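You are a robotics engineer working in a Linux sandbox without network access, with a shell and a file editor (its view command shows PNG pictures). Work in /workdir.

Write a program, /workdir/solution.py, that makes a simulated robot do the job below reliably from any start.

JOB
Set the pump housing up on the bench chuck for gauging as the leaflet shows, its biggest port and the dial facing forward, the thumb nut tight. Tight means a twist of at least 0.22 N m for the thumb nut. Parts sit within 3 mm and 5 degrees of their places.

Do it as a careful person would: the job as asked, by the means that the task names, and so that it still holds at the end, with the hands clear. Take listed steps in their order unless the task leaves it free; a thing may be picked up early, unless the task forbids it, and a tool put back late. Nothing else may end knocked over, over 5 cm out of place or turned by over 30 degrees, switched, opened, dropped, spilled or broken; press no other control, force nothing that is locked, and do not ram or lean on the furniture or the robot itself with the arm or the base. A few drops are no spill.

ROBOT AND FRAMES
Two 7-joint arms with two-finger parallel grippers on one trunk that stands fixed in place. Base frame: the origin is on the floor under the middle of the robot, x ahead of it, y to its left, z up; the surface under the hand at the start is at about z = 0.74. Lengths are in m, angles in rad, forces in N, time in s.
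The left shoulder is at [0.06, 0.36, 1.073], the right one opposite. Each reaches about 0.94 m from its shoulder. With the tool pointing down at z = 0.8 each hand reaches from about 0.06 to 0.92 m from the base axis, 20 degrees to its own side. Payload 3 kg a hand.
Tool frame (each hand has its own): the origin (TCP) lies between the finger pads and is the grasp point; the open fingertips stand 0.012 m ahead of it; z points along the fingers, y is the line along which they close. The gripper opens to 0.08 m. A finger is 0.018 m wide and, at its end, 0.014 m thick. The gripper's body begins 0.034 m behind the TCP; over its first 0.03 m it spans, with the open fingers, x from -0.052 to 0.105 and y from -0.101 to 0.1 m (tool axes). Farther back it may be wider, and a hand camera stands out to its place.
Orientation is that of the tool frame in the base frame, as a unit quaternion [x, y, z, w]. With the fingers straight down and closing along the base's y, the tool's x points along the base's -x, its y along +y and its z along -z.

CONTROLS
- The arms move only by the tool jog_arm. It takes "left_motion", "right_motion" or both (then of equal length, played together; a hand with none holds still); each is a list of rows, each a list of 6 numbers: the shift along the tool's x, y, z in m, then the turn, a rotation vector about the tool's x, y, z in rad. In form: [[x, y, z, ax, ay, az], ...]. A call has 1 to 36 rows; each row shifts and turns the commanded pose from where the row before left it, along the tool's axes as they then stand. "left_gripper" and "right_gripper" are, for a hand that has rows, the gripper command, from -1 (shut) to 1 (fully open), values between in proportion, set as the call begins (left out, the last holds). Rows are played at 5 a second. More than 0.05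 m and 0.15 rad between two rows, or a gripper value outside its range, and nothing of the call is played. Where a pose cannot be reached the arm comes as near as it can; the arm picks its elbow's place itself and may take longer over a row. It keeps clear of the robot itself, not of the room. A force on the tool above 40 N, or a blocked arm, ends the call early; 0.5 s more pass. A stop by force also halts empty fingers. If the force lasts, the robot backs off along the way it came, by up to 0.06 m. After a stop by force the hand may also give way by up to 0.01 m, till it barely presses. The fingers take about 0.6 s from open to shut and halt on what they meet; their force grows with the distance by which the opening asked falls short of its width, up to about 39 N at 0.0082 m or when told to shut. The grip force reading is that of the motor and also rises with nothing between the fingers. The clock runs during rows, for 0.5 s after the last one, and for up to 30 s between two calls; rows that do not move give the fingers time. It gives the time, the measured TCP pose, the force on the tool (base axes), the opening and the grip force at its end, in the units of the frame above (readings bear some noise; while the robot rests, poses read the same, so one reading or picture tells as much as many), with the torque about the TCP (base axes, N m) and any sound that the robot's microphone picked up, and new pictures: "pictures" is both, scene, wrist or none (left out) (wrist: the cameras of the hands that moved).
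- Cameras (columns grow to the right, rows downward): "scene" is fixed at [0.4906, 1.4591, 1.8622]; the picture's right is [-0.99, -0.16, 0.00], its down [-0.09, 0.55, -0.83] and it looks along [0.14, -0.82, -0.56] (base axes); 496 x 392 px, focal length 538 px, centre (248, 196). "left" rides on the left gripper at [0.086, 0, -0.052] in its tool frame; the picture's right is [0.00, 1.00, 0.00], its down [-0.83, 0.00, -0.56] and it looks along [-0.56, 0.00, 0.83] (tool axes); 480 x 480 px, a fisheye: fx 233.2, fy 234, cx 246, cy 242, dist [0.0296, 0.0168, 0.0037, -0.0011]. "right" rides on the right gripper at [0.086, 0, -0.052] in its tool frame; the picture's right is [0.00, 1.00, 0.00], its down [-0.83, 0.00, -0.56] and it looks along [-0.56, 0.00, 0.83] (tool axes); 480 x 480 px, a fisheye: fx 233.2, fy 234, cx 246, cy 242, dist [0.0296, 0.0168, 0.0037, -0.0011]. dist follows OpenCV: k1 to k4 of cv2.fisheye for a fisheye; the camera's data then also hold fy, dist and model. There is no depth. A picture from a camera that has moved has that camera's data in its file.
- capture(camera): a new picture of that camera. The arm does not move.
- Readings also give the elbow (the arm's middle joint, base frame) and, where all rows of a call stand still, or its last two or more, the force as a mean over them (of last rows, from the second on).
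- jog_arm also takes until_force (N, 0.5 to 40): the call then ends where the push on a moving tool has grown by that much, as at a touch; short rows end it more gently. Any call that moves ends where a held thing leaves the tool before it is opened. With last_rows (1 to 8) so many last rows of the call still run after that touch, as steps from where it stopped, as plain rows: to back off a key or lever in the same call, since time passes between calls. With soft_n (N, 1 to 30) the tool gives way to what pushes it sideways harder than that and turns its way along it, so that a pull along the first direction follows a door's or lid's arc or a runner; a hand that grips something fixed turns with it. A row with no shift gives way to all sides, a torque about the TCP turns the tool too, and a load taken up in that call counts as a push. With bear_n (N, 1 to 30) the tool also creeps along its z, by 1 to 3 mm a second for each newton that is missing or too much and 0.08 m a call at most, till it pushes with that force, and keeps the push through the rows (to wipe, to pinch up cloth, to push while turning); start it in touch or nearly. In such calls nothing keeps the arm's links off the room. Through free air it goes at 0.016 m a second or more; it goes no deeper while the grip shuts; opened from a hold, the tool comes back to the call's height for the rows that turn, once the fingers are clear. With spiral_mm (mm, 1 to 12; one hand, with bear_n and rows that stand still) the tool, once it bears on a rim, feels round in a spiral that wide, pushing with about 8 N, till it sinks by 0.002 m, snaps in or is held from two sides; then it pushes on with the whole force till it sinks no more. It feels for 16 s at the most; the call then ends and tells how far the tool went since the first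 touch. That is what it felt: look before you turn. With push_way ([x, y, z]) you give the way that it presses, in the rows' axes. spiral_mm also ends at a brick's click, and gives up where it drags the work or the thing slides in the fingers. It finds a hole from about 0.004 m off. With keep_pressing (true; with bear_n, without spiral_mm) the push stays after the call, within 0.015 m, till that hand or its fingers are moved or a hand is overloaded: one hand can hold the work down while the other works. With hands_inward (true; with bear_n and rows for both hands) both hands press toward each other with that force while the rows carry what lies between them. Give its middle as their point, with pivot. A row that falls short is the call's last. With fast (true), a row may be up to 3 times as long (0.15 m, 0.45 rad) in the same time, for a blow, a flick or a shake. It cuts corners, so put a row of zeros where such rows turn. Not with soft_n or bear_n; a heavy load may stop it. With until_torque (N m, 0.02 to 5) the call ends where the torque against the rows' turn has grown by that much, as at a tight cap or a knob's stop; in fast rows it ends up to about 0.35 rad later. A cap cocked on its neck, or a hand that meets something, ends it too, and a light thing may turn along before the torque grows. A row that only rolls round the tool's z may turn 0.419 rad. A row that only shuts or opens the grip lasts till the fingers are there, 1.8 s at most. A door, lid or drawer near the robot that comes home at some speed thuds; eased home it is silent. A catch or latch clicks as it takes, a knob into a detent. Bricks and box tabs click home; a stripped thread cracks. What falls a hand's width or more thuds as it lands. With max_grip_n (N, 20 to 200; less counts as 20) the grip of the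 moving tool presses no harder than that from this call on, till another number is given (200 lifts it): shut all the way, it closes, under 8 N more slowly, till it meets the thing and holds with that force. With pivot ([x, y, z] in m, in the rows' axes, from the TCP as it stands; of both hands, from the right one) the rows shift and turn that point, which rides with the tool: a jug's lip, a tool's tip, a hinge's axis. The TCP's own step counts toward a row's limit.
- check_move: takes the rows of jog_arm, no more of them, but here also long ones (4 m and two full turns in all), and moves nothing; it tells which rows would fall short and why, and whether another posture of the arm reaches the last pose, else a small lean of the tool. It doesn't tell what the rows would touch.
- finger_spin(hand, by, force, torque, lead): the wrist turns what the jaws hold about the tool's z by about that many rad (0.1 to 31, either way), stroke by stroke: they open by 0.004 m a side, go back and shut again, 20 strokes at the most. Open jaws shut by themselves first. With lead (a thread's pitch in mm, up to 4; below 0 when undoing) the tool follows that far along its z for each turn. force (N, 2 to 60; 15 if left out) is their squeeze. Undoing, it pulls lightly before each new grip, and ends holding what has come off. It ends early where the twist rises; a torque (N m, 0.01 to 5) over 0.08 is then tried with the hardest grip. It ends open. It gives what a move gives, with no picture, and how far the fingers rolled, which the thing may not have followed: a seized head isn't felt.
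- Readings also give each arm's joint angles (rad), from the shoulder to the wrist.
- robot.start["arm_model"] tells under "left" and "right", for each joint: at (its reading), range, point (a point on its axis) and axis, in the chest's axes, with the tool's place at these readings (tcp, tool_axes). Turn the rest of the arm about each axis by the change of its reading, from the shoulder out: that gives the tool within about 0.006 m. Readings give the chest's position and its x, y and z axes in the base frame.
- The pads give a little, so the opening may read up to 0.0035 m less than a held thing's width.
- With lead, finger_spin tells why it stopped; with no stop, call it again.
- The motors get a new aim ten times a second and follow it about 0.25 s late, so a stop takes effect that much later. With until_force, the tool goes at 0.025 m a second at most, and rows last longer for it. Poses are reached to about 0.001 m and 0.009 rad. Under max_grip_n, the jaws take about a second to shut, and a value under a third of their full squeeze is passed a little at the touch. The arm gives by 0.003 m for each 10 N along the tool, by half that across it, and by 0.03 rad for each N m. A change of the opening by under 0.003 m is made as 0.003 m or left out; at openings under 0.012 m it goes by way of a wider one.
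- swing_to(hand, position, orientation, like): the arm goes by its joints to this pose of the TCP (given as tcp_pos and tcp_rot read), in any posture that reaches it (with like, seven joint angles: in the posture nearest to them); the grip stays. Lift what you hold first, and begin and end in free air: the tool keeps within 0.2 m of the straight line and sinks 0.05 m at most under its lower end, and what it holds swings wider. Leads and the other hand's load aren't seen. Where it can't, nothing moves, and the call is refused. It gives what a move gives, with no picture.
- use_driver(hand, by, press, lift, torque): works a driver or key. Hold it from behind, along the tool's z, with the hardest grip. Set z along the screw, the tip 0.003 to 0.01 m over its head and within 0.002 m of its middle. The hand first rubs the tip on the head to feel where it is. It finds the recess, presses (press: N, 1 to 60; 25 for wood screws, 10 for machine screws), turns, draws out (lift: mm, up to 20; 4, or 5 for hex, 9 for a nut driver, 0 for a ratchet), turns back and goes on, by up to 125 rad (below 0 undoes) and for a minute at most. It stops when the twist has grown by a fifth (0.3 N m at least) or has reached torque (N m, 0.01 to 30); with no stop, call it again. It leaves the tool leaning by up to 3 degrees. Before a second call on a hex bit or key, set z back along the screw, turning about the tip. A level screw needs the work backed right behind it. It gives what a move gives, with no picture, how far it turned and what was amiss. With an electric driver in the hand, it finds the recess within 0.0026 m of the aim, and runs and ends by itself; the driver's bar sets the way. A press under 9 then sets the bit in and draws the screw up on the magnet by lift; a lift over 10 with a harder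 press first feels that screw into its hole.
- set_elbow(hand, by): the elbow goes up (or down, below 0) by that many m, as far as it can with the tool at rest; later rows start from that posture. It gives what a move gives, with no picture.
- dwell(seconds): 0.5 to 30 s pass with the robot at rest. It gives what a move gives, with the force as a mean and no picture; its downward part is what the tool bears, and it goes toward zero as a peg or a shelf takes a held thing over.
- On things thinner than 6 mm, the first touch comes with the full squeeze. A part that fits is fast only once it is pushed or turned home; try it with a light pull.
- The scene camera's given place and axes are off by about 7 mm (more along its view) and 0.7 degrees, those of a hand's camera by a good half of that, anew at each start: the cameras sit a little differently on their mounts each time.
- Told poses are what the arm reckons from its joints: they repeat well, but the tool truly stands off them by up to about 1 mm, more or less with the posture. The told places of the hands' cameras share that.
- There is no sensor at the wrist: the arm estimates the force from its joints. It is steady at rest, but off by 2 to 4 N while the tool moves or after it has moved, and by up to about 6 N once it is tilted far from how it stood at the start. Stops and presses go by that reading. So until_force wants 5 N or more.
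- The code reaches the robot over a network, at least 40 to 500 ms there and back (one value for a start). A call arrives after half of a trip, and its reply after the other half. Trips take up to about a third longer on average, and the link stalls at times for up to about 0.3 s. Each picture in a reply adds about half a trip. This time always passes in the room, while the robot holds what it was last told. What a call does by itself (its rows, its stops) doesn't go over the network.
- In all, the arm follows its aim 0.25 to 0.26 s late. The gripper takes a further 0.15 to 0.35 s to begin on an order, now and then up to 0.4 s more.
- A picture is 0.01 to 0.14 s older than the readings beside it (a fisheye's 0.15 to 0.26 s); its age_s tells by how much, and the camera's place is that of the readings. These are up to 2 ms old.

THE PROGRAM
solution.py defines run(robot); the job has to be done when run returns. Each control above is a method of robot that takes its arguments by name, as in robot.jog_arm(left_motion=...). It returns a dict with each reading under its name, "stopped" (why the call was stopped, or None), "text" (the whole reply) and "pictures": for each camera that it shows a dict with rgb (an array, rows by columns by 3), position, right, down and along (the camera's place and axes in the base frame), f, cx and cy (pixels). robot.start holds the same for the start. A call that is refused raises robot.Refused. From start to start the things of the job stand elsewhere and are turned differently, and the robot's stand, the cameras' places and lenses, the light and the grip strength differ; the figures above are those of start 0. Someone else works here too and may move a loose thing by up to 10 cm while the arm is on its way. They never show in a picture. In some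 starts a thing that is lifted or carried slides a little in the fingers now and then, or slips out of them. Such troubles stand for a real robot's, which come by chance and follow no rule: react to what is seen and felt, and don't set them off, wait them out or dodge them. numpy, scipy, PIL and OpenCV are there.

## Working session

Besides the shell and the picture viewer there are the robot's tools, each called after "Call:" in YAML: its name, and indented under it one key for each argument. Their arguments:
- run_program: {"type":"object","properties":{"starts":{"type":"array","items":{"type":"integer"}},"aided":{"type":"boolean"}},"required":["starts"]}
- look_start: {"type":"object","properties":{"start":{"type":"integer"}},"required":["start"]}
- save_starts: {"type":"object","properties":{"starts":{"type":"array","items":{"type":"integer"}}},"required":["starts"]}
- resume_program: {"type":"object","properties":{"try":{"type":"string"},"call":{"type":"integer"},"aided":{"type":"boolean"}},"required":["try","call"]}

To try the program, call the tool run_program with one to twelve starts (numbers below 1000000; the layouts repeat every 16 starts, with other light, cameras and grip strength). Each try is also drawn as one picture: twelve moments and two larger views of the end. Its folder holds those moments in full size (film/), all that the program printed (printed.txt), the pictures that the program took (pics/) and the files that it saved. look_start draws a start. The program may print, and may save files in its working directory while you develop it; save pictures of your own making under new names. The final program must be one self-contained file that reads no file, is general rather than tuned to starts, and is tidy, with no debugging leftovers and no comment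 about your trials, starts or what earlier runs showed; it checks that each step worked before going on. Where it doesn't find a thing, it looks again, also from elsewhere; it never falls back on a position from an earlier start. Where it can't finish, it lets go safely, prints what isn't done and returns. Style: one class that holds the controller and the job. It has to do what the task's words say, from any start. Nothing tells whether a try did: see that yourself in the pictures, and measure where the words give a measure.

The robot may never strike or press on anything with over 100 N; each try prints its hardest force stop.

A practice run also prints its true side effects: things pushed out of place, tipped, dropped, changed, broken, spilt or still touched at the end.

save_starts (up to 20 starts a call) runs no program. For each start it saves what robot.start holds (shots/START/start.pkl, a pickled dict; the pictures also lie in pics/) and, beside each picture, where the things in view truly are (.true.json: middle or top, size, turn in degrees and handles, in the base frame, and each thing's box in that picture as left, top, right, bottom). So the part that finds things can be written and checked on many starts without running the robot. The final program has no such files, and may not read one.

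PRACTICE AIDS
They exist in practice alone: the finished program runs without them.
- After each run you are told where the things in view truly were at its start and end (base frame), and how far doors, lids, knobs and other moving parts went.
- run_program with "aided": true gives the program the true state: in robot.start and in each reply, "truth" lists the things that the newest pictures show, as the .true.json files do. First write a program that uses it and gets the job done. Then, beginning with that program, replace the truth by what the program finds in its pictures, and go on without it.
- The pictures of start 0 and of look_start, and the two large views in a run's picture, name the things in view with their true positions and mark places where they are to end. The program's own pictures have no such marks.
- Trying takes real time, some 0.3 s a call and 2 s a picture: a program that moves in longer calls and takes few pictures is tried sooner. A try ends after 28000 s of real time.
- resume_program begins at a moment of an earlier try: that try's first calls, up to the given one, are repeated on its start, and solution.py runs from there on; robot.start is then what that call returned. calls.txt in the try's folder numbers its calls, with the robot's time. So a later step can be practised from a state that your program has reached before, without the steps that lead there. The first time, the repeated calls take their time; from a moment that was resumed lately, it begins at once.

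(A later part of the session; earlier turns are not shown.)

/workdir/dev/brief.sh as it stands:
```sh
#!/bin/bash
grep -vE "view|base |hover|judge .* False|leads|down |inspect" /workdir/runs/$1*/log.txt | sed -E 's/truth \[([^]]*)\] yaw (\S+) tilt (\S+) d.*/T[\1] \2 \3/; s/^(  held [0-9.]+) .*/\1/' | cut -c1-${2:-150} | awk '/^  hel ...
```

```bash
cd /workdir; sed -n 500,1004p src/e_job.py
```

```text
            pixels = project(view, transform(inverse(view.camera), area.reshape(-1, 3)))
            columns, rows = pixels[in_picture(view, pixels)].astype(int).T
            self.bench_tone[hand] = np.median(tones(view.image)[rows, columns], 0)

    def find_fixtures(self, views):
        """Finds the chuck and the leaflet roughly, before the cameras are calibrated."""
        for kind, turns, ahead, spread in (('chuck', range(0, 360, 6), 0.75, (10, 10, 8, 1, 1, 10)),
                                           ('leaflet', range(-48, 49, 4), 1.05, FLAT)):
            thing = self.the(kind)
            shape, covers = thing.shape, self.covers(thing)
            found = [entry for view in views for entry in
                     search(view, shape, lying(kind, Z, self.bench, turns), X * ahead, 0.45, covers, spread)]
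            agreed = [(np.mean([likeness(view, shape, fit([view], shape, pose, FREE, covers, ROUGH + FINE), covers)
                                for view in views] + [score]), pose) for score, pose in distinct(shape, found, 5)]
            score, thing.pose = max(agreed, key=lambda entry: entry[0], default=(0, None))
            thing.found = score > PRESENT
            log(kind, score, show(thing.pose))  # DEV

    def calibrate(self):
        """Finds the camera's true mount and the chuck's pose from views of it from several sides."""
        chuck = self.the('chuck')
        target = transform(chuck.pose, Z * CHUCK_TOP * MM)
        views = [self.look_at(target, 0.2, heading, lean)
                 for heading, lean in ((-60, 15), (0, -15), (50, 20), (100, -15), (150, 25), (190, 0))]
        views = [view for view in views if view]
        if len(views) < 3:
            return False
        covers = self.covers(chuck)
        seen = [inverse(view.camera) @ fit([view], chuck.shape, chuck.pose, (10, 10, 10, 1, 1, 1), covers,
                                           ((14, 5),) + ROUGH + FINE) for view in views]

        def arrange(numbers):
            return [view.tool @ MOUNT @ twist(numbers[:6]) for view in views], chuck.pose @ twist(numbers[6:])

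        def disagreement(numbers):
            cameras, pose = arrange(numbers)
            errors = [inverse(pose) @ camera @ sighting for camera, sighting in zip(cameras, seen)]
            misses = [np.r_[error[:3, 3], 0.1 * turn_vector(error)] for error in errors]
            return np.concatenate(misses + [0.02 * numbers]) / MM

        rough = least_squares(disagreement, np.zeros(12), loss='soft_l1').x
        numbers = rough + adjust(views, chuck.shape, lambda step: arrange(rough + step),
                                 np.repeat((0.003, 0.01) * 2, 3), covers, FINE)
        pose = arrange(numbers)[1]
        score = np.median([likeness(view, chuck.shape, pose, covers) for view in views])
        log('calibrated', self.hand, len(views), numbers[:6] * 1e3, show(pose), score)  # DEV
        if score > 0.6:
            self.mount[self.hand] = MOUNT @ twist(numbers[:6])
            chuck.pose = self.datum[self.hand] = pose
            self.bench = pose[2, 3]
        return score > 0.6

    def get_bearings(self):
        """Finds the chuck, calibrates both cameras on it and looks over the bench for the parts."""
        self.learn_bench_tone()
        views = [self.view_of(hand, self.robot.start['pictures'][hand]) for hand in HANDS]
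        self.find_fixtures(views)
        surveys, overviews = [], []
        for hand in HANDS[::-1]:
            self.use(hand)
            side = np.sign(self.shoulder[hand][1])
            for x, y in ((0.6, 0.1), (0.68, 0.25), (0.52, 0), (0.66, 0)):
                if self.the('chuck').found and self.calibrate():
                    break
                self.views = []
                self.travel(frame((x, side * y, self.bench + 0.38), axes_along(-Z, Y)))
                self.find_fixtures([self.look()])
            require(hand in self.datum, 'the chuck was not found')
            place = self.the('chuck').pose[:3, 3] + (-0.04, side * 0.24, 0)
            self.look_at(place, 0.3, 70, 20)
            survey = self.views[-7:]
            surveys += survey
            overviews += [(survey[-1], place), (survey[1], self.the('chuck').pose[:3, 3])]
        self.outline = bench_outline(surveys, self.bench)
        for thing in self.things[1:]:
            found = [(1, thing.pose)] if thing.found else [
                entry for view, place in overviews for entry in self.suggest(thing, view, place, 0.32)]
            thing.found = False
            self.accept(thing, self.best_lead(thing, found))
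        self.locate_missing()

    # ------------------------------------------------------------ choosing how to hold a part

    def pose_cost(self, hand, thing, grasp, pose, rise, limit=np.inf, slack=0.0):
        """What it costs to have the part in this grasp at a pose and to raise it from there."""
        tool = pose @ grasp.pose
        cost = 1.5 * (1 + tool[2, 2])
        if cost >= limit or tool[2, 2] > -0.15:
            return np.inf
        raised = shifted(tool, Z * rise * MM)
        cost += self.strain(hand, tool) + self.strain(hand, raised)
        if cost >= limit:
            return np.inf
        obstacles, slack = self.covers(thing), slack + self.slack
        backed = tool @ frame(Z * -0.025)
        if any(self.finger_room(at, grasp.opening, obstacles) < 0.0015 - slack for at in (tool, backed)):
            return np.inf
        body = min(self.hand_room(hand, at, obstacles) for at in (tool, backed, raised))
        way_in = (shifted(tool @ frame(Z * -STAND_OFF), Z * up) for up in (0, 0.03, 0.06, 0.09))
        if body < NARROW - slack or any(self.hand_room(hand, at, obstacles) < NARROW - slack for at in way_in):
            return np.inf
        return cost + max(0, 0.018 - body) * 60

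    def plan(self, things, grasps, goals, rise):
        """The best hand, part and grasp that serve both where the part lies and at a goal, or None."""
        hulls = np.array([grasp.hull for grasp in grasps])
        aims = np.array([grasp.pose[:3, 2] for grasp in grasps])

        def from_above(pose):
            return ((hulls @ pose[2, :3]).min(1) + pose[2, 3] > self.bench - self.slack) & (aims @ pose[2, :3] < -0.15)

        suited = np.array([from_above(goal) for goal in goals])
        options = []
        for thing, hand in product(things, HANDS):
            crossing = max(0, np.sign(self.shoulder[hand][1]) * (self.the('chuck').pose - thing.pose)[1, 3])
            for start in lookalikes(thing.kind, thing.pose):
                for index in np.flatnonzero(from_above(start) & suited.any(0)):
                    grasp = grasps[index]
                    eye = unit(grasp.pose[:3, :3] @ MOUNT[:3, 3])
                    cost = grasp.cost + 0.8 * (1 - eye[2]) + 0.2 * (hand != self.hand) + 4 * crossing
                    options.append(SimpleNamespace(hand=hand, thing=thing, start=start, grasp=grasp, cost=cost,
                                                   least=cost + 1.5 * (1 + aims[index] @ start[2, :3]),
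                                                   goals=list(compress(goals, suited[:, index]))))
        best, lowest = None, np.inf
        for option in sorted(options, key=lambda option: option.least):
            if option.least >= lowest:
                break
            holding = option.hand, option.thing, option.grasp
            first = option.cost + self.pose_cost(*holding, option.start, 30, lowest - option.cost)
            for goal in option.goals if first < lowest else ():
                cost = first + self.pose_cost(*holding, goal, rise, lowest - first)
                if cost < lowest:
                    option.cost, option.goal = cost, goal
                    best, lowest = option, cost
        return best

    def layings(self, thing):
        """Lists of poses, within reach of a hand that can fit it, in which to lay a part aside;
        those nearest to upright come first."""
        grid = self.the('chuck').pose[:2, 3] + np.mgrid[-0.28:0.11:0.04, -0.48:0.49:0.04].reshape(2, -1).T
        seat = self.seats(thing.kind)[0][:2, 3]
        shoulders = np.array([self.shoulder[hand][:2] for hand in HANDS])
        spans = np.linalg.norm(shoulders - seat, axis=1)
        grid = grid[np.linalg.norm(grid[:, None] - shoulders[spans < spans.min() + 0.05], axis=2).min(1) < 0.78]
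        others = [transform(pose, shape.skin)[:, :2] for shape, pose in self.covers(thing)]
        clear = np.minimum(self.inland(grid), [min(np.linalg.norm(points - spot, axis=1).min() for points in others)
                                               for spot in grid])
        merit = np.minimum(clear, 0.13) - 0.1 * np.linalg.norm(grid - thing.pose[:2, 3], axis=1)
        spots = []
        for index in np.argsort(-merit):
            apart = all(np.linalg.norm(grid[index] - spot) > 0.07 for spot in spots)
            if apart and clear[index] > thing.shape.radius + 0.01 and merit[index] > merit.max() - 0.035:
                spots.append(grid[index])
        groups = {}
        for up in UPS[thing.kind]:
            if thing.kind == 'dial' and up[2] == 1:
                places = [rest.pose[:2, 3] for rest in self.every('rest') if rest.found]
            else:
                places = spots[:3]
            way = swing(unit(up), thing.pose[2, :3])
            as_now = np.linalg.norm(way) < 0.45
            on_rim = thing.kind == 'dial' and up[1] != 0
            for short in (0, TIPPING) if tips_home(thing.kind, up) and not as_now else (0,):
                groups.setdefault((-round(up[2]), as_now, on_rim, short), []).extend(
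                    shifted(pose, (*place, 0)) for place in places
                    for pose in lying(thing.kind, turn(unit(way) * short) @ up, self.bench, range(0, 360, 30)))
        return [groups[rank] for rank in sorted(groups) if groups[rank]]

    def fitting(self, things):
        kind = things[0].kind
        return self.plan(things, GRASPS[kind], self.seats(kind), ENTRY[kind] + 10)

    def way_on(self, thing):
        """A plan that takes the part to its seat or else nearer to upright, or None."""
        rightings = (self.plan([thing], ALL_GRASPS[thing.kind], goals, 20) for goals in self.layings(thing)
                     if uprightness(goals[0]) > uprightness(thing.pose))
        return self.fitting([thing]) or next(filter(None, rightings), None)

    def detour(self, thing, goals):
        """A plan to lay a part aside so that there is a way on or that it is at least righted, or None."""
        start, plans = thing.pose, []
        for _ in range(8):
            plan = goals and self.plan([thing], ALL_GRASPS[thing.kind], goals, 20)
            if not plan:
                break
            thing.pose = settled(thing.kind, plan.goal, self.bench)
            onward = self.way_on(thing)
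            thing.pose = start
            if onward or uprightness(plan.goal) > uprightness(start):
                plan.cost += onward.cost if onward else 10
                plans.append(plan)
            if onward and onward.cost < 1.2 + len(plans):
                break
            goals = [goal for goal in goals if gap(goal, plan.goal)[1] > 0.1]
        return min(plans, key=lambda plan: plan.cost, default=None)

    def first_detour(self, thing, farther_than=0.0):
        """The detour by way of the most upright laying that has one, or None."""
        layings = ([goal for goal in goals if gap(goal, thing.pose)[0] >= farther_than]
                   for goals in self.layings(thing))
        return next(filter(None, (self.detour(thing, goals) for goals in layings)), None)

    def clearing(self, thing):
        """A plan to lay aside a loose part that keeps the hand from this one, or None."""
        for other in self.things:
            loose = other.kind in GRASPS and other.found and not other.seated and other is not thing
            if loose and np.linalg.norm((other.pose - thing.pose)[:2, 3]) < 0.2:
                other.found = False
                freed = self.fitting([thing]) or self.first_detour(thing)
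                other.found = True
                plan = freed and self.first_detour(other, 0.1)
                if plan:
                    return plan
        return None

    def choose(self, kind):
        """A plan for a part of this kind, and whether it leads straight to the seat."""
        things = [thing for thing in self.every(kind) if not thing.seated and thing.found]
        require(things, f'a {NAMES[kind]} was not found')
        plan = self.fitting(things)
        if plan:
            return plan, True
        for way, thing in product([self.first_detour] + [self.clearing] * (self.slack > 0.0015), things):
            plan = way(thing)
            if plan:
                return plan, False
        self.slack = min(0.003, self.slack + 0.001)
        for thing in things:
            self.lose(thing, fallen=False)
        raise RuntimeError(f'the fingers cannot get at the {NAMES[kind]}')

    def best_goal(self, goals, rise):
        """The goal that best suits the part as it is now held, or None."""
        grasp = SimpleNamespace(pose=inverse(self.hold.grip), opening=self.hold.opening)
        costs = [self.pose_cost(self.hand, self.load, grasp, goal, rise, slack=0.002)
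                 + 0.1 * gap(goal, self.load.pose)[1] for goal in goals]
        return goals[np.argmin(costs)] if min(costs) < np.inf else None

    # ------------------------------------------------------------ handling a part

    def grip(self, plan):
        """Comes down to a part, checking on the way that it is still there, and closes on it."""
        thing, grasp = plan.thing, plan.grasp
        self.use(plan.hand)
        self.set_opening(grasp.opening)
        self.views = self.views[-2:]
        planned = thing.pose = plan.start
        before = self.drawn_in(planned @ grasp.pose @ frame(Z * -STAND_OFF))
        above = self.drawn_in(shifted(before, Z * max(0, self.bench + OVER_PARTS - before[2, 3])))
        for stop in [above, before][int(gap(above, before)[0] < 0.02):]:
            require(self.travel(stop), f'the hand did not get to the {thing.name}')
            view = self.look()
            covers = self.covers(thing)
            if self.lies_flat(thing):
                thing.pose = fit([view], thing.shape, thing.pose, FLAT, covers, ROUGH + FINE)
            else:
                thing.pose = fit(self.views, thing.shape, thing.pose, FREE, covers, ROUGH + FINE)
            score = likeness(view, thing.shape, fit([view], thing.shape, thing.pose, KNOWN, covers), covers)
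            note_fit(view, thing, score)  # DEV
            log(' approach', round(score, 2), show(thing.pose), versus(self, thing.kind, thing.pose))  # DEV
            if score < ABSENT:
                self.lose(thing, fallen=False)
            known = sum(other.found for other in self.things)
            self.review(view, thing)
            require(thing.found and gap(thing.pose, planned)[0] < 0.008
                    and known == sum(other.found for other in self.things), 'something has been moved')
        goal = thing.pose @ grasp.pose
        if self.forearm_clear(goal) and self.glide(goal @ frame(Z * -0.025), until_force=8):
            self.glide(goal, until_force=8)
        if gap(self.tool(), goal)[0] < 0.003:
            self.set_opening(0)
            log(' gripped', self.opening(), self.state[self.hand + '_grip_force'], off(self.tool(), goal))  # DEV
            if abs(self.opening() - grasp.width) < 4.5:
                grip = inverse(self.tool()) @ thing.pose
                self.load = thing
                self.hold = SimpleNamespace(grip=grip, settled=grip, width=self.opening(), opening=grasp.opening,
                                            likeness=score)
                return
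        self.shunned.append((self.hand, goal))
        self.back_off(grasp.opening)
        raise RuntimeError(f'the fingers did not close on the {thing.name}')

    def back_off(self, opening):
        self.load = None
        self.views = []
        self.set_opening(opening)
        self.glide(self.drawn_in(self.tool() @ frame(Z * -STAND_OFF)))

    def check_load(self, view):
        """Finds how the part now sits in the fingers; tells whether it could be made out."""
        thing, hold = self.load, self.hold
        covers = self.covers(thing)
        if exposure(view, thing.shape, thing.pose, covers) < 0.5 * exposure(view, thing.shape, thing.pose, []):
            return False

        def trial(grip, spread):
            pose = fit([view], thing.shape, view.tool @ grip, spread, covers, ROUGH + FINE, view.tool)
            return likeness(view, thing.shape, pose, covers), inverse(view.tool) @ pose

        score, grip = trial(hold.settled, GRIPPED)
        down = -view.tool[2, :3]
        for enough, shifts, tips in (
                (np.inf, [0 * X], [0]),
                (0.85 * hold.likeness, [-4 * down, 4 * down, 10 * down, -7 * X, 7 * X], range(-20, 21, 10)),
                (PRESENT, [0 * X, 8 * down, 16 * down, -14 * X, 14 * X], range(-105, 106, 15))):
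            if score < enough:
                slides = [frame(shift * MM, turn(Y * tip * DEGREE)) for shift in shifts for tip in tips]
                other = max((trial(slide @ hold.settled, SLID) for slide in slides), key=lambda entry: entry[0])
                if other[0] > score + 0.06 + 0.4 * min(0.3, gap(other[1], hold.settled)[1]):
                    log('   slid', round(score, 2), '->', round(other[0], 2), off(other[1], hold.settled))  # DEV
                    score, grip = other
        if score > ABSENT:
            if np.max(np.divide(gap(grip, hold.settled), (0.003, 0.05))) > 1:
                hold.settled = grip
            hold.grip = grip
            thing.pose = view.tool @ grip
        note_fit(view, thing, score)  # DEV
        log('  held', round(score, 2), off(grip, hold.settled), self.opening())  # DEV
        return score > ABSENT

    def lift(self):
        """Raises the part till it hangs free; a heavy one may swing down in the fingers."""
        thing = self.load
        rise = 55 if thing.kind in ('dial', 'disc') and self.leeway(self.tool()) < -0.003 else 25
        for _ in range(4):
            require(self.glide(shifted(self.tool(), Z * rise * MM)), f'the {thing.name} did not come free')
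            view = self.look()
            self.review(view)
            self.check_load(view)
            if self.room(transform(thing.pose, thing.shape.skin), []) > 0.01:
                break

    def line_up(self, goals, carrier, rise):
        """Brings the held part just over the best goal, as a picture shows the two; gives that
        goal, or None if the part is not held in a way that suits any."""
        thing = self.load
        planned = carrier and carrier.pose
        goal = self.best_goal(goals, rise + 8)
        if goal is None or not self.travel(shifted(goal, Z * (rise + 8) * MM) @ inverse(self.hold.grip)):
            return None
        for _ in range(5):
            view = self.look()
            if not self.check_load(view):
                return None if carrier else goal
            if self.best_goal([goal], rise) is None:
                return goal if carrier is None and gap(thing.pose, goal)[1] < 0.7 else None
            aim = goal
            if carrier:
                sighted = fit([view], carrier.shape, planned, KNOWN[:5] + (0.5 if carrier.kind == 'chuck' else 2,),
                              self.covers(carrier))
                score = likeness(view, carrier.shape, sighted, self.covers(carrier))
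                log('    base', carrier.kind, round(score, 2), off(sighted, planned))  # DEV
                if score > ABSENT:
                    aim = frame(transform(sighted @ inverse(planned), goal[:3, 3]), goal[:3, :3])
            hover = shifted(aim, Z * rise * MM)
            distance, angle = gap(thing.pose, hover)
            log('  hover', off(thing.pose, hover))  # DEV
            if distance > 0.012 or angle > 0.1:
                self.travel(hover @ inverse(self.hold.grip))
            elif distance > 0.0006 or angle > 0.01:
                self.glide(hover @ inverse(self.hold.grip))
            if distance < 0.002 and angle < 0.025:
                break
        return aim

    def insert(self, goals, carrier):
        """Lines the held part up with a seat and presses it home; tells whether it went."""
        thing = self.load
        short = NUT_THREAD * (thing.kind == 'nut')
        for attempt in range(4):
            seat = self.line_up(goals, carrier, ENTRY[thing.kind] + 4)
            if seat is None:
                continue
            self.glide(shifted(seat, Z * (short - 3) * MM) @ inverse(self.hold.grip), until_force=8)
            log('  down', off(thing.pose, seat), self.state[self.hand + '_ft_force'])  # DEV
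            down = (-self.tool()[2, :3]).tolist()
            for feeling in ({}, dict(spiral_mm=4 + attempt), {}):
                self.jog([STILL] * 6, bear_n=10, push_way=down, **feeling)
                log('  press', feeling, off(thing.pose, seat), self.state[self.hand + '_ft_force'])  # DEV
                if not feeling and (thing.pose - seat)[2, 3] / MM < short + 3.5:
                    return True
            self.glide(shifted(self.tool(), Z * ((seat - thing.pose)[2, 3] + (ENTRY[thing.kind] + 8) * MM)))
        return False

    def tighten(self):
        """Spins the nut down till the wrist, centred over it, feels the twist that makes it tight."""
        nut = self.load
        self.load = None
        nut.pose = self.misfit(nut, self.seats('nut'))[0]
        for torque in NUT_TORQUES:
            self.note(self.robot.finger_spin(hand=self.hand, by=31, force=20, torque=torque, lead=1.25))
            log('  spin', self.state['fingers rolled'], self.state[self.hand + '_tcp_pos'], self.state['t'])  # DEV
            self.nut_tight = 'rose to the torque' in (self.state['stopped'] or '')
            drift = (self.tool() - nut.pose)[:3, 3] * (1, 1, 0)
            if np.linalg.norm(drift) > 0.004:
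                self.glide(shifted(self.tool(), -drift), until_force=8)
            elif self.state['stopped']:
                break

    def release(self, thing):
        """Lets go, backs off and sees where the part has come to rest."""
        self.back_off(max(self.hold.opening, self.opening()))
        self.look()
        expected = thing.pose
        for heading in (None, -40, 50):
            if heading:
                self.look_at(transform(expected, thing.shape.centre), 0.15 + thing.shape.radius, heading, 5)
            lead = self.weigh(thing, expected, FREE)
            log('  released', round(lead.best, 2), round(lead.score, 2), show(lead.pose))  # DEV
            if lead.best > PRESENT:
                thing.pose = lead.pose
                self.judge(thing)
            if thing.seated:
                return
        if lead.score < PRESENT + 0.1:
            self.lose(thing, fallen=True)

    def set_aside(self, *planned):
        """Puts the held part down in a free place: as planned, or as upright as the grasp allows."""
        thing = self.load
        for goals in [[goal] for goal in planned] + self.layings(thing):
            if thing.kind == 'dial' and goals[0][2, 2] > 0.9:
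                if self.best_goal(goals, ENTRY['dial']) is not None and self.insert(goals, self.the('rest')):
                    break
            elif self.line_up(goals, None, thing.shape.radius / 2 / MM) is not None:
                break
        self.put_down()
        if self.room(transform(thing.pose, thing.shape.skin), []) < 0.005:
            thing.pose = settled(thing.kind, thing.pose, self.bench)
        self.release(thing)

    def put_down(self):
        """Lowers the held part till something bears it."""
        self.glide(shifted(self.tool(), Z * (self.bench - self.tool()[2, 3])), until_force=7)

    def handle(self, kind):
        """One attempt to fit a part of this kind."""
        plan, direct = self.choose(kind)
        thing = plan.thing
        log('PLAN', thing.kind, plan.hand, direct, round(plan.cost, 2), 'pick', show(thing.pose @ plan.grasp.pose, True), 'place', show(plan.goal @ plan.grasp.pose, True), 't', self.state['t'])  # DEV
        self.grip(plan)
        if not self.on_thread(thing):
            self.lift()
            if not direct:
                return self.set_aside(plan.goal)
            if not self.insert(self.seats(kind), self.the(CARRIER[kind])):
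                return self.set_aside()
        if kind == 'nut':
            self.tighten()
        return self.release(thing)

    # ------------------------------------------------------------ the job

    def fit_parts(self):
        """Fits the parts in the leaflet's order, starting a step anew whenever it goes wrong."""
        attempts = dict.fromkeys(ORDER, 0)
        while True:
            kind = self.next_kind()
            try:
                if self.load:
                    self.set_aside()
                self.locate_missing()
                kind = self.next_kind()
                if kind is None:
                    return
                self.handle(kind)
            except (RuntimeError, self.robot.Refused) as trouble:
                print(f'Setback: {trouble}.')
                log('SETBACK', trouble, 't', self.state['t'])  # DEV
            attempts[kind] += 4 if any(thing.pose is None for thing in self.every(kind)) else 1
            require(attempts[kind] < 10 + 3 * ORDER.count(kind), f'the {NAMES[kind]} could not be fitted')

    def inspect(self):
        """Looks at the finished set-up from two sides and names what is out of place."""
        self.views = []
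        for heading in (-35, 45):
            self.look_at(self.the('housing').pose[:3, 3] + Z * 0.1, 0.22, heading, -15)
        for kind in ORDER[3:]:
            thing = self.the(kind)
            lead = self.weigh(thing, thing.pose, KNOWN[:3] + (1, 1, 3))
            if lead.score > ABSENT:
                thing.pose = lead.pose
                _, offset, angle = self.misfit(thing, self.seats(kind))
                log('inspect', kind, round(lead.score, 2), offset, round(angle, 1))  # DEV
                thing.seated = np.linalg.norm(offset) < 3 and angle < 5

    def stand_clear(self):
        if self.load:
            self.put_down()
            self.back_off(self.hold.opening)
        self.park()

    def work(self):
        for steps in ((self.get_bearings, self.fit_parts, self.inspect), (self.stand_clear,)):
            try:
                for step in steps:
                    step()
            except (RuntimeError, self.robot.Refused) as trouble:
                print(f'Stopped: {trouble}.')
        undone = [thing.name for thing in self.things if thing.kind in ORDER and not thing.seated]
        print('Not in place: ' + ', '.join(undone) + '.' if undone else 'The set-up is complete.')


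def run(robot):
    GaugingSetUp(robot).work()
```

```bash
cd /workdir; ls runs | tail -15; ls runs/040_start221*; dev/brief.sh 040_start221 | tail -70
```

```text
037_start201
038_start201
039_start105
040_start212
040_start213
040_start214
040_start215
040_start216
040_start217
040_start218
040_start219
040_start220
040_start221
040_start222
040_start223
calls.txt
film
film.png
log.pkl
log.txt
pics
printed.txt
replies.txt
solution.py
  judge jaw True [-0.28 -0.04 0.88 | -0.6 0.1 -0.1] 
PLAN jaw left True 0.9 pick (0.716 0.189 0.756 cam 91 z[-0.01 0.34]) place (0.726 0.020 0.830 cam 0 z[0.34 0.00]) t 226.7
  ... a0.77 a0.82
 gripped 20.8 38.9 [-0.14 0.34 0.20 | 0.1 -0.1 0.2]
  ... 0.76 0.76 0.76
  press {} [-0.19 0.25 0.21 | 0.1 0.3 0.0] [-3.4, 4.9, 8.3]
  released 0.78 0.0 (722.3 20.0 812.2 yaw 0.4 up[1.3 0.3 1.00])
  judge jaw True [-0.61 -0.15 -0.52 | -0.4 1.2 0.1] 
PLAN housing left True 0.53 pick (0.749 0.403 0.818 cam -2 z[0.18 -0.00]) place (0.784 0.055 0.907 cam -35 z[0.14 -0.10]) t 260.7
  ... a0.85 a0.82
 gripped 11.4 38.8 [-0.72 -0.11 0.56 | 0.0 -0.0 -0.2]
  ... 0.79 0.81 0.81
  press {} [0.28 0.24 1.95 | 0.0 0.0 0.1] [-2.2, 1.9, 1.6]
  released 0.83 0.0 (761.2 20.8 830.1 yaw 0.4 up[-0.0 -0.1 1.00])
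  judge housing True [1.22 0.53 1.18 | 0.0 -0.1 0.1] 
PLAN disc right True 0.61 pick (0.611 -0.056 0.799 cam 0 z[0.34 -0.00]) place (0.760 0.020 0.923 cam -30 z[0.30 -0.17]) t 298.1
  ... a0.88 a0.82
 gripped 23.9 38.9 [-0.34 -0.33 -0.09 | -0.0 -0.2 -0.0]
   slid 0.66 -> 0.77 [0.22 -0.30 1.28 | -0.2 2.4 0.3]
  ... 0.77
   slid 0.74 -> 0.87 [1.93 -0.06 -2.04 | -0.1 -0.9 -0.1]
  ... 0.87
   slid 0.78 -> 0.85 [1.82 -0.06 -1.90 | -0.1 -0.9 -0.1]
  ... 0.85
  press {} [-0.01 0.19 0.72 | 0.2 0.1 -0.2] [0.0, -1.8, 7.3]
  released 0.79 0.0 (760.4 21.0 861.9 yaw -29.9 up[-0.9 0.4 1.00])
  judge disc True [0.31 0.69 -1.06 | -0.5 -1.0 -0.2] 
PLAN arm right True 2.18 pick (0.745 -0.169 0.756 cam -85 z[-0.01 0.17]) place (0.760 -0.008 0.982 cam -90 z[-0.00 0.17]) t 350.9
  ... a0.82 a0.81
 gripped 25.5 38.5 [0.70 -0.38 0.55 | 0.1 -0.0 -0.3]
  ... 0.72
   stopped: stopped in row 4 (right hand): the held thing left the tool; the commanded pose is now the measured 
  LOST arm fallen True
SETBACK the gauge arm slipped out of the fingers t 375.8
  found arm 0.75 (757.3 -229.5 752.0 yaw 93.7 up[57.2 3.7 0.00]) 
  LOST arm fallen False
SETBACK the fingers cannot get at the gauge arm t 388.6
  found arm 0.88 (757.4 -229.5 751.7 yaw 93.8 up[57.2 3.8 0.00]) 
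  LOST arm fallen False
SETBACK the fingers cannot get at the gauge arm t 402.0
  found arm 0.89 (756.6 -220.8 752.1 yaw 93.8 up[57.2 3.8 0.00]) 
  LOST arm fallen False
SETBACK the fingers cannot get at the gauge arm t 416.0
  found arm 0.89 (756.7 -220.8 752.5 yaw 93.8 up[57.2 3.8 0.00]) 
  LOST arm fallen False
SETBACK the fingers cannot get at the gauge arm t 433.8
  found arm 0.89 (756.6 -220.9 753.0 yaw 93.8 up[57.2 3.8 0.00]) 
  LOST arm fallen False
SETBACK the fingers cannot get at the gauge arm t 452.1
  found arm 0.9 (756.8 -220.7 752.7 yaw 93.9 up[57.2 3.9 0.00]) 
  LOST arm fallen False
SETBACK the fingers cannot get at the gauge arm t 470.4
  found arm 0.9 (756.7 -220.9 752.8 yaw 93.8 up[57.2 3.8 0.00]) 
  LOST arm fallen False
SETBACK the fingers cannot get at the gauge arm t 488.5
  found arm 0.88 (756.7 -220.8 752.3 yaw 93.8 up[57.2 3.8 0.00]) 
  LOST arm fallen False
SETBACK the fingers cannot get at the gauge arm t 506.3
  found arm 0.89 (756.6 -220.7 752.4 yaw 93.8 up[57.2 3.8 0.00]) 
  LOST arm fallen False
SETBACK the fingers cannot get at the gauge arm t 524.1
  found arm 0.8 (756.0 -206.9 752.4 yaw 93.8 up[57.2 3.8 0.00]) 
  LOST arm fallen False
SETBACK the fingers cannot get at the gauge arm t 541.7
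  found arm 0.9 (756.9 -220.8 752.4 yaw 93.8 up[57.2 3.8 0.00]) 
  LOST arm fallen False
SETBACK the fingers cannot get at the gauge arm t 558.1
  found arm 0.9 (756.9 -220.8 752.3 yaw 94.0 up[57.2 4.0 0.00]) 
  LOST arm fallen False
SETBACK the fingers cannot get at the gauge arm t 575.6
```

View /workdir/runs/040_start221/film.png

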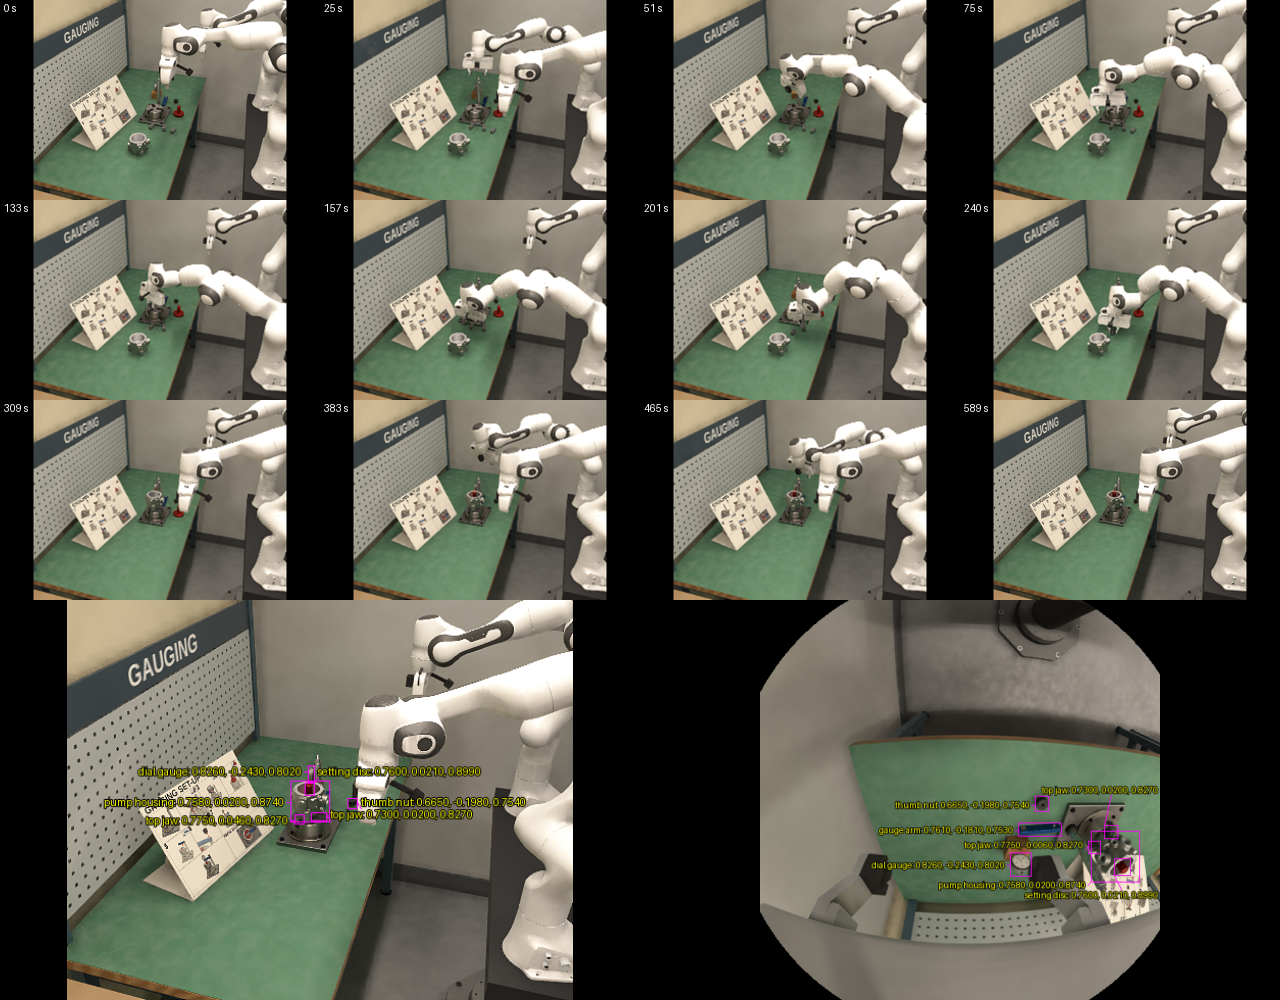

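```bash
cd /workdir; cat src/b_models.py; cat dev/t15.py dev/t18.py dev/st2.py dev/mkres.py; ls runs/040_start221/pics | tail -5; tail -5 runs/040_start221/calls.txt
```

```text
# ---------------------------------------------------------------- the things of the job and the hand (mm, degrees)

PLATE_TOP, CHUCK_TOP, JAW_SEAT, JAW_TOP = 15.3, 73.5, 37.0, 16.3
POST_Y, POST_SHOULDER = -97.0, 225.5
HOUSING_FLOOR, HOUSING_TOP = 34.0, 88.0
ARM_TOP, ARM_REACH = 14.1, 97.0
REST_TOP, DIAL_OVER_SEAT, NUT_THREAD = 50.0, 34.3, 7.5
SLOTS = (-60, 60, 180)
FEET = (-124.2, -14.4, 97.4)
FACING = axes_along(X, Y)


def chuck_shape():
    """The chuck with its plate and post; the origin lies on the bench under its middle."""
    plate = rectangle(-83.7, 83.7, -129.4, 89.0)
    square = rectangle(-6, 6, POST_Y - 6, POST_Y + 6)
    post = [np.array([0, POST_Y, POST_SHOULDER + z]) for z in (-POST_SHOULDER, -40, -4, 0, 15, 26, 29)]
    solids = [prism(plate, 0, PLATE_TOP), cylinder((0, 0, 0), Z * 28.8, 74.2, 20),
              cylinder((0, 0, 0), Z * CHUCK_TOP, 53.4, 20), cylinder(post[0], post[3], 12.9),
              cylinder(post[0], post[0] + Z * 30, 18), cylinder(post[3], post[6], 3.9, 8),
              prism(square, POST_SHOULDER, POST_SHOULDER + 11.4)]
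    edges = [outline(plate, PLATE_TOP, (12,) * 4), ring(Z * 28.8, 74.2, 36), ring(Z * CHUCK_TOP, 53.4, 40),
             rod(post[1], post[2], 12.9, 6), ring(post[3], 12.8, 24), rod(post[4], post[5], 3.95, 5),
             ring(post[6], 3.0, 8), outline(square, POST_SHOULDER, (3,) * 4, trim=0.25)]
    edges += [ring((x, y, 16.9), 7.83, 10, -1) for x in (-70, 70) for y in (-115, 75)]
    for slot in SLOTS:
        edges.append(outline(rectangle(12.15, 52, -10.65, 10.65, slot), CHUCK_TOP, (12, 0, 12, 8), -1))
        edges.append(ring(polar(-41, slot, CHUCK_TOP), 5.05, 8))
        solids += [cylinder(polar(radius, slot, CHUCK_TOP), polar(radius, slot, CHUCK_TOP + 10), 3.2, 6)
                   for radius in (JAW_SEAT - 9, JAW_SEAT + 9)]
    return make_shape(solids, edges, ['grey'], 12)


def jaw_shape():
    """A top jaw; the origin lies under it between the holes and x points to the nose."""
    body = [(-18, -10.3), (25.85, -10.3), (31.8, 0), (25.85, 10.3), (-18, 10.3)]
    nose = [polar(-17.4, angle, 0)[:2] + (JAW_SEAT, 0) for angle in range(-30, 31, 15)]
    nose += [(28.5, -2.5), (28.5, 2.5)]
    edges = [outline(body, z, (10, 3, 3, 10, 6)) for z in (0, JAW_TOP)]
    edges += [line((*corner, 0), (*corner, JAW_TOP), 3, trim=0.25) for corner in body]
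    edges += [ring((x, 0, z), 3.7, 14, -1) for x in (-9, 9) for z in (0, JAW_TOP)]
    edges += [outline(nose, 28.2, (2,) * 7, trim=0.25)]
    edges += [line((*nose[k], JAW_TOP), (*nose[k], 28.2), 3, trim=0.25) for k in (0, 4)]
    return make_shape([prism(body, 0, JAW_TOP), prism(nose, JAW_TOP, 28.2)], edges, ['grey'], 5)


def housing_shape():
    """The pump housing; the origin lies under its bore and the biggest port faces -x."""
    holes = (-164.5, -132.5, -67.5, 22.6, 107.5)
    top = Z * HOUSING_TOP
    solids = [np.vstack([prism(rectangle(36.9, 45.3, -12, 12, angle), 46, HOUSING_TOP),
                         prism(rectangle(36.9, 40.2, -10.7, 10.7, angle), 12, 13)]) for angle in range(0, 360, 30)]
    solids += [cylinder((0, 0, 0), Z * 12, 29.1), cylinder(Z * 12, Z * HOUSING_FLOOR, 41),
               prism(rectangle(44, 59, -14, 14, 85), 45, 78), prism(rectangle(44, 53, -11, 11, 127), 42, 76)]
    edges = [ring(top, 36.8, 48), ring(Z * HOUSING_FLOOR, 18.8, 16), ring(Z * HOUSING_FLOOR, 36.2, 20),
             ring(Z * 0, 29.1, 24), ring(Z * 0, 18.8, 20), ring(Z * 12, 41.9, 24), rod(Z * 52, Z * 84, 47.5, 3)]
    for angle, following in zip(holes, holes[1:] + (holes[0] + 360,)):
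        edges.append(ring(polar(44.5, angle, HOUSING_TOP), 1.95, 10, -1))
        edges.append(ring(polar(44.5, angle, HOUSING_TOP), 6.0, 5, span=(angle - 45, angle + 45)))
        if following - angle > 40:
            edges.append(ring(top, 47.15, int(following - angle) // 7, span=(angle + 13, following - 13)))
    for angle in FEET:
        foot = polar(47.25, angle, 0)
        solids.append(cylinder(foot, foot + Z * 35, 12.65, 8))
        edges += [ring(foot, 12.65, 12), ring(foot, 3.85, 8, -1), rod(foot + Z * 4, foot + Z * 31, 12.65, 3)]
    for angle, z, out, radius in ((179.6, 55.2, 63.1, 18.2), (-100.4, 59.8, 63.3, 16.5), (-9.8, 50.8, 59.4, 11.5),
                                  (-150.2, 39.8, 59.4, 10.9), (172.1, 22, 52.5, 8.4), (151, 75.2, 57.4, 7.1)):
        mouth, outward = polar(out, angle, z), polar(1, angle, 0)
        solids.append(cylinder(polar(42, angle, z), mouth, radius, 8))
        edges.append(ring(mouth, radius, int(radius), axes=axes_along(outward, Z)))
        if radius > 15:
            edges += [ring(mouth, 10.9, 8, axes=axes_along(outward, Z)),
                      rod(mouth - 9 * outward, mouth - 2 * outward, radius, 2)]
    return make_shape(solids, edges, ['grey'], 10)


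def disc_shape():
    return make_shape([cylinder((0, 0, 0), Z * 17.2, 36.1, 20), cylinder((0, 0, 0), Z * 69.5, 11.75)],
                      [ring(Z * 17.2, 36.15, 40), ring(Z * 1.7, 36.1, 32), rod(Z * 6, Z * 14, 36.15, 3),
                       ring(Z * 18.3, 11.85, 16), ring(Z * 69.5, 11.6, 16), rod(Z * 23, Z * 66, 11.8, 10)], ['red'])


def arm_shape():
    """The gauge arm; the origin lies under the square hole and x points to the round one."""
    bar = rectangle(-14.9, 111.4, -12.9, 12.9)
    edges = [outline(bar, z, (20, 5, 20, 5), trim=0.1) for z in (0, ARM_TOP)]
    edges += [outline(rectangle(-7.55, 7.55, -7.55, 7.55), ARM_TOP, (8,) * 4, 1),
              ring((ARM_REACH, 0, ARM_TOP), 4.0, 12)]
    edges += [line((*corner, 0), (*corner, ARM_TOP), 2, trim=0.3) for corner in bar]
    return make_shape([prism(bar, 0, ARM_TOP)], edges, ['blue'])


def nut_shape():
    return make_shape([cylinder(Z * 12.9, Z * 28.1, 16.4, 16), cylinder((0, 0, 0), Z * 13, 10.3)],
                      [ring(Z * 28.1, 4.45, 12), ring(Z * 28.1, 16.4, 36), ring(Z * 12.9, 16.4, 24),
                       rod(Z * 15, Z * 26, 16.8, 4), ring(Z * 0, 10.3, 20), ring(Z * 0, 4.4, 10),
                       ring(Z * 12.8, 10.4, 14), rod(Z * 2, Z * 11, 10.3, 3)], ['black', 'yellow'], 5)


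def dial_shape(stem_only=False):
    """The dial gauge; the origin lies on the stem's axis in the middle and the face looks along -x."""
    solids = [np.vstack([cylinder(X * -12.1, X * -5.5, 26, 20), cylinder(X * -11.2, X * -5.5, 27.8, 20)]),
              np.vstack([cylinder(X * -5.5, X * 9, 27, 20), cylinder(X * -5.5, X * 10.9, 25, 20)]),
              cylinder(Z * -53.6, Z * 34.4, 3.8, 8), cylinder(Z * -DIAL_OVER_SEAT, Z * -20, 7.3, 8),
              cylinder(Z * -79, Z * -20, 1.9, 6)]
    edges = [ring(X * x, radius, count, dark, axes=FACING) for x, radius, count, dark in (
        (-12.1, 25.27, 48, 1), (-11.2, 28.4, 30, -1), (-5.4, 27.1, 30, 0), (9, 27.05, 24, 0), (10.9, 25.05, 30, 0))]
    edges += [rod(X * -2, X * 7, 27.05, 2), ring(Z * 34.4, 3.95, 8), ring(Z * -DIAL_OVER_SEAT, 7.4, 8)]
    stem = [rod(Z * -36, Z * -52, 3.9, 6), rod(Z * -57, Z * -76, 2, 6)]
    return make_shape(solids, stem if stem_only else edges + stem, ['grey'], 6)


def rest_shape():
    block = rectangle(-30, 30, -35, 35)
    edges = [outline(block, z, (8,) * 4) for z in (0, REST_TOP)]
    edges += [line((*corner, 0), (*corner, REST_TOP), 5) for corner in block]
    return make_shape([prism(block, 0, REST_TOP)], edges, ['yellow'], 10)


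def leaflet_shape():
    """The leaflet's stand; the origin lies under the middle of its front edge."""
    face = [(0, -210, 0), (0, 210, 0), (140, 210, 262), (140, -210, 262)]
    edges = [line(face[k], face[(k + 1) % 4], count, trim=0.04) for k, count in enumerate((40, 20, 20, 20))]
    return make_shape([np.array(face + [(200, -210, 0), (200, 210, 0)], float)], edges, ['grey'], 40)


@lru_cache(maxsize=None)
def finger_shape(opening):
    """Both fingers, opened by so many mm, in the tool's frame."""
    tip = box(-9.5, 9.5, 0, 14, -8, 12)
    shank = np.vstack([box(-10.5, 10.5, 5, 15, -8, -7), box(-10.5, 10.5, 5, 27, -36, -24)])
    return make_shape([(corners + Y * opening / 2) * (1, side, 1) for corners in (tip, shank)
                       for side in (1, -1)], spacing=6)


SHAPES = dict(chuck=chuck_shape(), jaw=jaw_shape(), housing=housing_shape(), disc=disc_shape(),
              arm=arm_shape(), nut=nut_shape(), dial=dial_shape(), rest=rest_shape(),
              leaflet=leaflet_shape())
STEM = dial_shape(stem_only=True)
GRIPPER = make_shape([np.vstack([box(-21, 21, -101, 101, -35, -34), box(-32, 32, -103, 101, -105, -80)]),
                      box(-53, -26, -18, 18, -78, -36)], spacing=10)
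WRIST = make_shape([box(70, 107, -15, 15, -82, -43), cylinder((25, 0, -92), (75, 0, -72), 7, 6),
                    cylinder(Z * -105, Z * -265, 47), box(-42, 42, 25, 90, -146, -105),
                    box(-8, 8, -98, -40, -126, -105)], spacing=12)
HAND_POINTS = np.vstack([GRIPPER.skin, WRIST.skin])
HAND_HULL = np.vstack([HAND_POINTS[ConvexHull(HAND_POINTS).vertices], box(-9.5, 9.5, -14, 14, -8, 12) * MM])


from t11 import *
SETS={}
SETS['now']=ALL_GRASPS['nut']
def W(G): return workable(dict(nut=G))['nut']
for tilt in (-25,-12,12,25):
    r=turn(Y*tilt*DEGREE); SETS['ax%d'%tilt]=W(pinches(Z*14,r@Z,32,range(-60,61,10),(1,5,9),r@-X,0.6,6))
SETS['ax0']=W(pinches(Z*14,Z,28.1,range(-60,61,5),(7,10),-X,0.6,4))
SETS['shal']=W(pinches(Z*20.5,Y,33,ALL_ROUND,(10,13),cost=0.6,room=3))
SETS['hub']=W(pinches(Z*4,Y,20.6,range(120,241,5),(3,7),cost=0.6,room=4))
SETS['ask']=W([g for t in (-24,-12,12,24) for r in [turn(X*t*DEGREE)] for g in pinches(Z*20.5,r@Y,33,ALL_ROUND[::2],(5,9),r@-Z,0.5,4)])
def grabs(job,th,G):
    hulls=np.array([g.hull for g in G]); aims=np.array([g.pose[:3,2] for g in G]); best=np.inf
    for st in lookalikes('nut',th.pose):
        ok=((hulls@st[2,:3]).min(1)+st[2,3]>job.bench-job.slack)&(aims@st[2,:3]<-0.15)
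        for i in np.flatnonzero(ok):
            best=min(best,job.pose_cost('right',th,G[i],st,30,best))
    return best
def report(n,job,th):
    job.slack=0.002; d=job.the('dial'); r=[]
    for d.found in (True,False): r.append(' '.join('%s %.1f'%(k,c) for k,G in SETS.items() for c in [grabs(job,th,G)] if c<np.inf))
    d.found=True
    print(n,th.pose[2,:3].round(1),show(th.pose),r[0],'| NO DIAL',r[1],flush=True)
seed=int(sys.argv[1]); only=eval(sys.argv[2])
if seed==1:
    print({k:len(v) for k,v in SETS.items()})
    job=prepared(9,'nut'); th=job.the('nut'); job.the('leaflet').pose=level(0.974,0.153,0.74)
    for th.pose in (pickle.load(open('nut201.pkl','rb')),frame((0.8318,-0.2124,0.7676),turn(X*np.pi))): report('real',job,th)
for n,s,job,th,up in cases('nut',seed,60):
    if n in only: report(n,job,th)
from t5 import *
for run,P in (('036_start201',pickle.load(open('nut201.pkl','rb'))),('029_start105',frame((0.8318,-0.2124,0.7676),turn(X*np.pi)))):
    L,F=load(run); job=state(run,len(L)-1); d=job.the('dial'); d.pose=state(run,20).the('dial').pose; d.seated=False; d.found=True
    n=job.the('nut'); n.seated=False; n.found=True; n.pose=P; t0=time.time(); print(run,' '.join(chain(job,n)),time.time()-t0)
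    job.slack=0.002; print([(t.kind,t.seated,show(t.pose)) for t in job.things if t.kind in('dial','rest','arm','leaflet')]); d.found=False; p=job.first_detour(n); d.found=True; print('freed',p and p.cost); p=job.first_detour(d,0.1); print('aside',p and p.cost)
from lg import *
def state(run,k=-1,fix={}):
    L,F=load(run); e=L[k]; job=job_for(int(run.split('start')[1])%16)
    for kind,P in e['things']:
        th=[t for t in job.every(kind) if not t.found][0]; th.pose=P.copy(); th.found=True
    job.bench=job.the('chuck').pose[2,3]; job.hand=e['hand']; job.nut_tight=True
    for kind in ORDER:
        for t in job.every(kind):
            if t.found and not t.seated and kind==job.next_kind():
                if np.linalg.norm(job.misfit(t,job.seats(kind))[1])<3: t.seated=True
    job.outline=OUTLINE
    return job
def why(job,hand,thing,g,pose,rise):
    tool=pose@g.pose; raised=shifted(tool,Z*rise*MM); ob=job.covers(thing); backed=tool@frame(Z*-0.025)
    if tool[2,2]>-0.15: return 'up'
    p=job.posture(hand,tool); q=job.posture(hand,raised)
    if min(p.spare_reach,q.spare_reach)<0.008: return 'reach'
    if min(p.spare_roll,q.spare_roll)<0.04: return 'roll'
    if min(p.bend,q.bend)<0.15: return 'bend'
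    if min(job.finger_room(a,g.opening,ob) for a in (tool,backed))<0.0015: return 'finger'
    if min(job.hand_room(hand,a,ob) for a in (tool,backed,raised))<0.004: return 'body'
    return 'ok'
def census(job,thing,grasps,pose,rise):
    import collections
    return {h:dict(collections.Counter(why(job,h,thing,g,pose,rise) for g in grasps)) for h in HANDS}
if __name__=='__main__':
    job=state('016_start38')
    th=[t for t in job.every('jaw') if not t.seated and t.pose[2,3]<0.76][0]
    for t in job.every('jaw'):
        if t is not th and not t.seated: t.pose=job.misfit(t,job.seats('jaw'))[0]; t.seated=True
    print(show(th.pose),[t.seated for t in job.every('jaw')],len(GRASPS['jaw']),len(job.spots))
    print('pick',census(job,th,GRASPS['jaw'],th.pose,30)); print('seat',census(job,th,GRASPS['jaw'],job.seats('jaw')[0],20))
    job=state('016_start45'); th=job.the('nut'); th.pose=shifted(lying('nut',-Z,job.bench,[0])[0],(0.5174,-0.326,0)); th.found=True
    G=ALL_GRASPS['nut']; print('nut',len(G),census(job,th,G,th.pose,30))
    print(sorted({round(np.degrees(np.arccos(-g.pose[2,2]))) for g in G}))
    print(sorted({round(np.degrees(np.arccos(-(th.pose@g.pose)[2,2]))) for g in G if why(job,'right',th,g,th.pose,30)=='ok'}))
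    for goals in job.layings(th): print(len(goals),show(goals[0]),goals[0][2,:3],job.plan([th],G,goals,20) is not None)
    job=state('016_start37'); th=[t for t in job.every('jaw') if not t.found][0]
    th.pose=shifted(lying('jaw',Y,job.bench,[0])[0],(0,0,0)); 
    for up in (Y,-Y):
      for d in range(0,360,3):
        P=lying('jaw',up,job.bench,[d])[0]
        if abs((_y:=np.degrees(np.arctan2(P[1,0],P[0,0])))+99)<1.5 and P[0,2]<0: th.pose=shifted(P,(0.65,0.075,0))
    th.found=True; print(show(th.pose),th.pose[:3,2])
    G=ALL_GRASPS['jaw']; print('jaw',len(G),census(job,th,G,th.pose,30))
    for goals in job.layings(th): print(len(goals),show(goals[0]),goals[0][2,:3],job.plan([th],G,goals,20) is not None)
# builds solution.py that goes on from the state of an earlier try:  mkres.py RUN view 'python statements'
import base64,zlib,os
from st2 import *
run=sys.argv[1]; k=int(sys.argv[2]); job=state(run,k); L,F=load(run)
if len(sys.argv)>3: exec(sys.argv[3])
start=pickle.load(open('/workdir/shots/%d/start.pkl'%(int(run.split('start')[1])%16),'rb'))
keep={key:start[key] for key in ('arm_model','chest position','left_joint angles','right_joint angles')}
datum={}
for e in L[14:]:
    datum[e['hand']]=[P for kk,P in e['things'] if kk=='chuck'][0]
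for h in HANDS: datum.setdefault(h,job.the('chuck').pose)
S=dict(keep=keep,mount={e['hand']:e['mount'] for e in L},tone={e['hand']:e['tone'] for e in L},datum=datum,outline=job.outline,bench=job.bench,hand=job.hand,
  things=[(t.pose,t.found,t.fallen,t.seated) for t in job.things],tight=job.the('nut').seated)
print([(t.kind,t.found,t.seated) for t in job.things if not t.found or t.seated])
open('x_res.py','w').write('''
def _resume(robot):
    import base64, zlib
    S = _pickle.loads(zlib.decompress(base64.b64decode(%r)))
    now = dict(robot.start); robot.start = {**now, **S['keep']}
    job = GaugingSetUp(robot); job.state = now
    job.mount, job.bench_tone, job.datum, job.outline, job.bench, job.hand, job.nut_tight = (S[k] for k in 'mount tone datum outline bench hand tight'.split())
    for t, s in zip(job.things, S['things']): t.pose, t.found, t.fallen, t.seated = s
    job.get_bearings = lambda: None
    job.work()
_run = _resume
'''%base64.b64encode(zlib.compress(pickle.dumps(S))).decode())
os.system('python3 build.py x_res.py '+' '.join(sys.argv[4:]))
243_right.png
246_right.json
246_right.png
248_right.json
248_right.png
206 569.9 s jog_arm
207 570.3 s capture
208 575.6 s jog_arm
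209 576.0 s capture
210 588.5 s jog_arm
```

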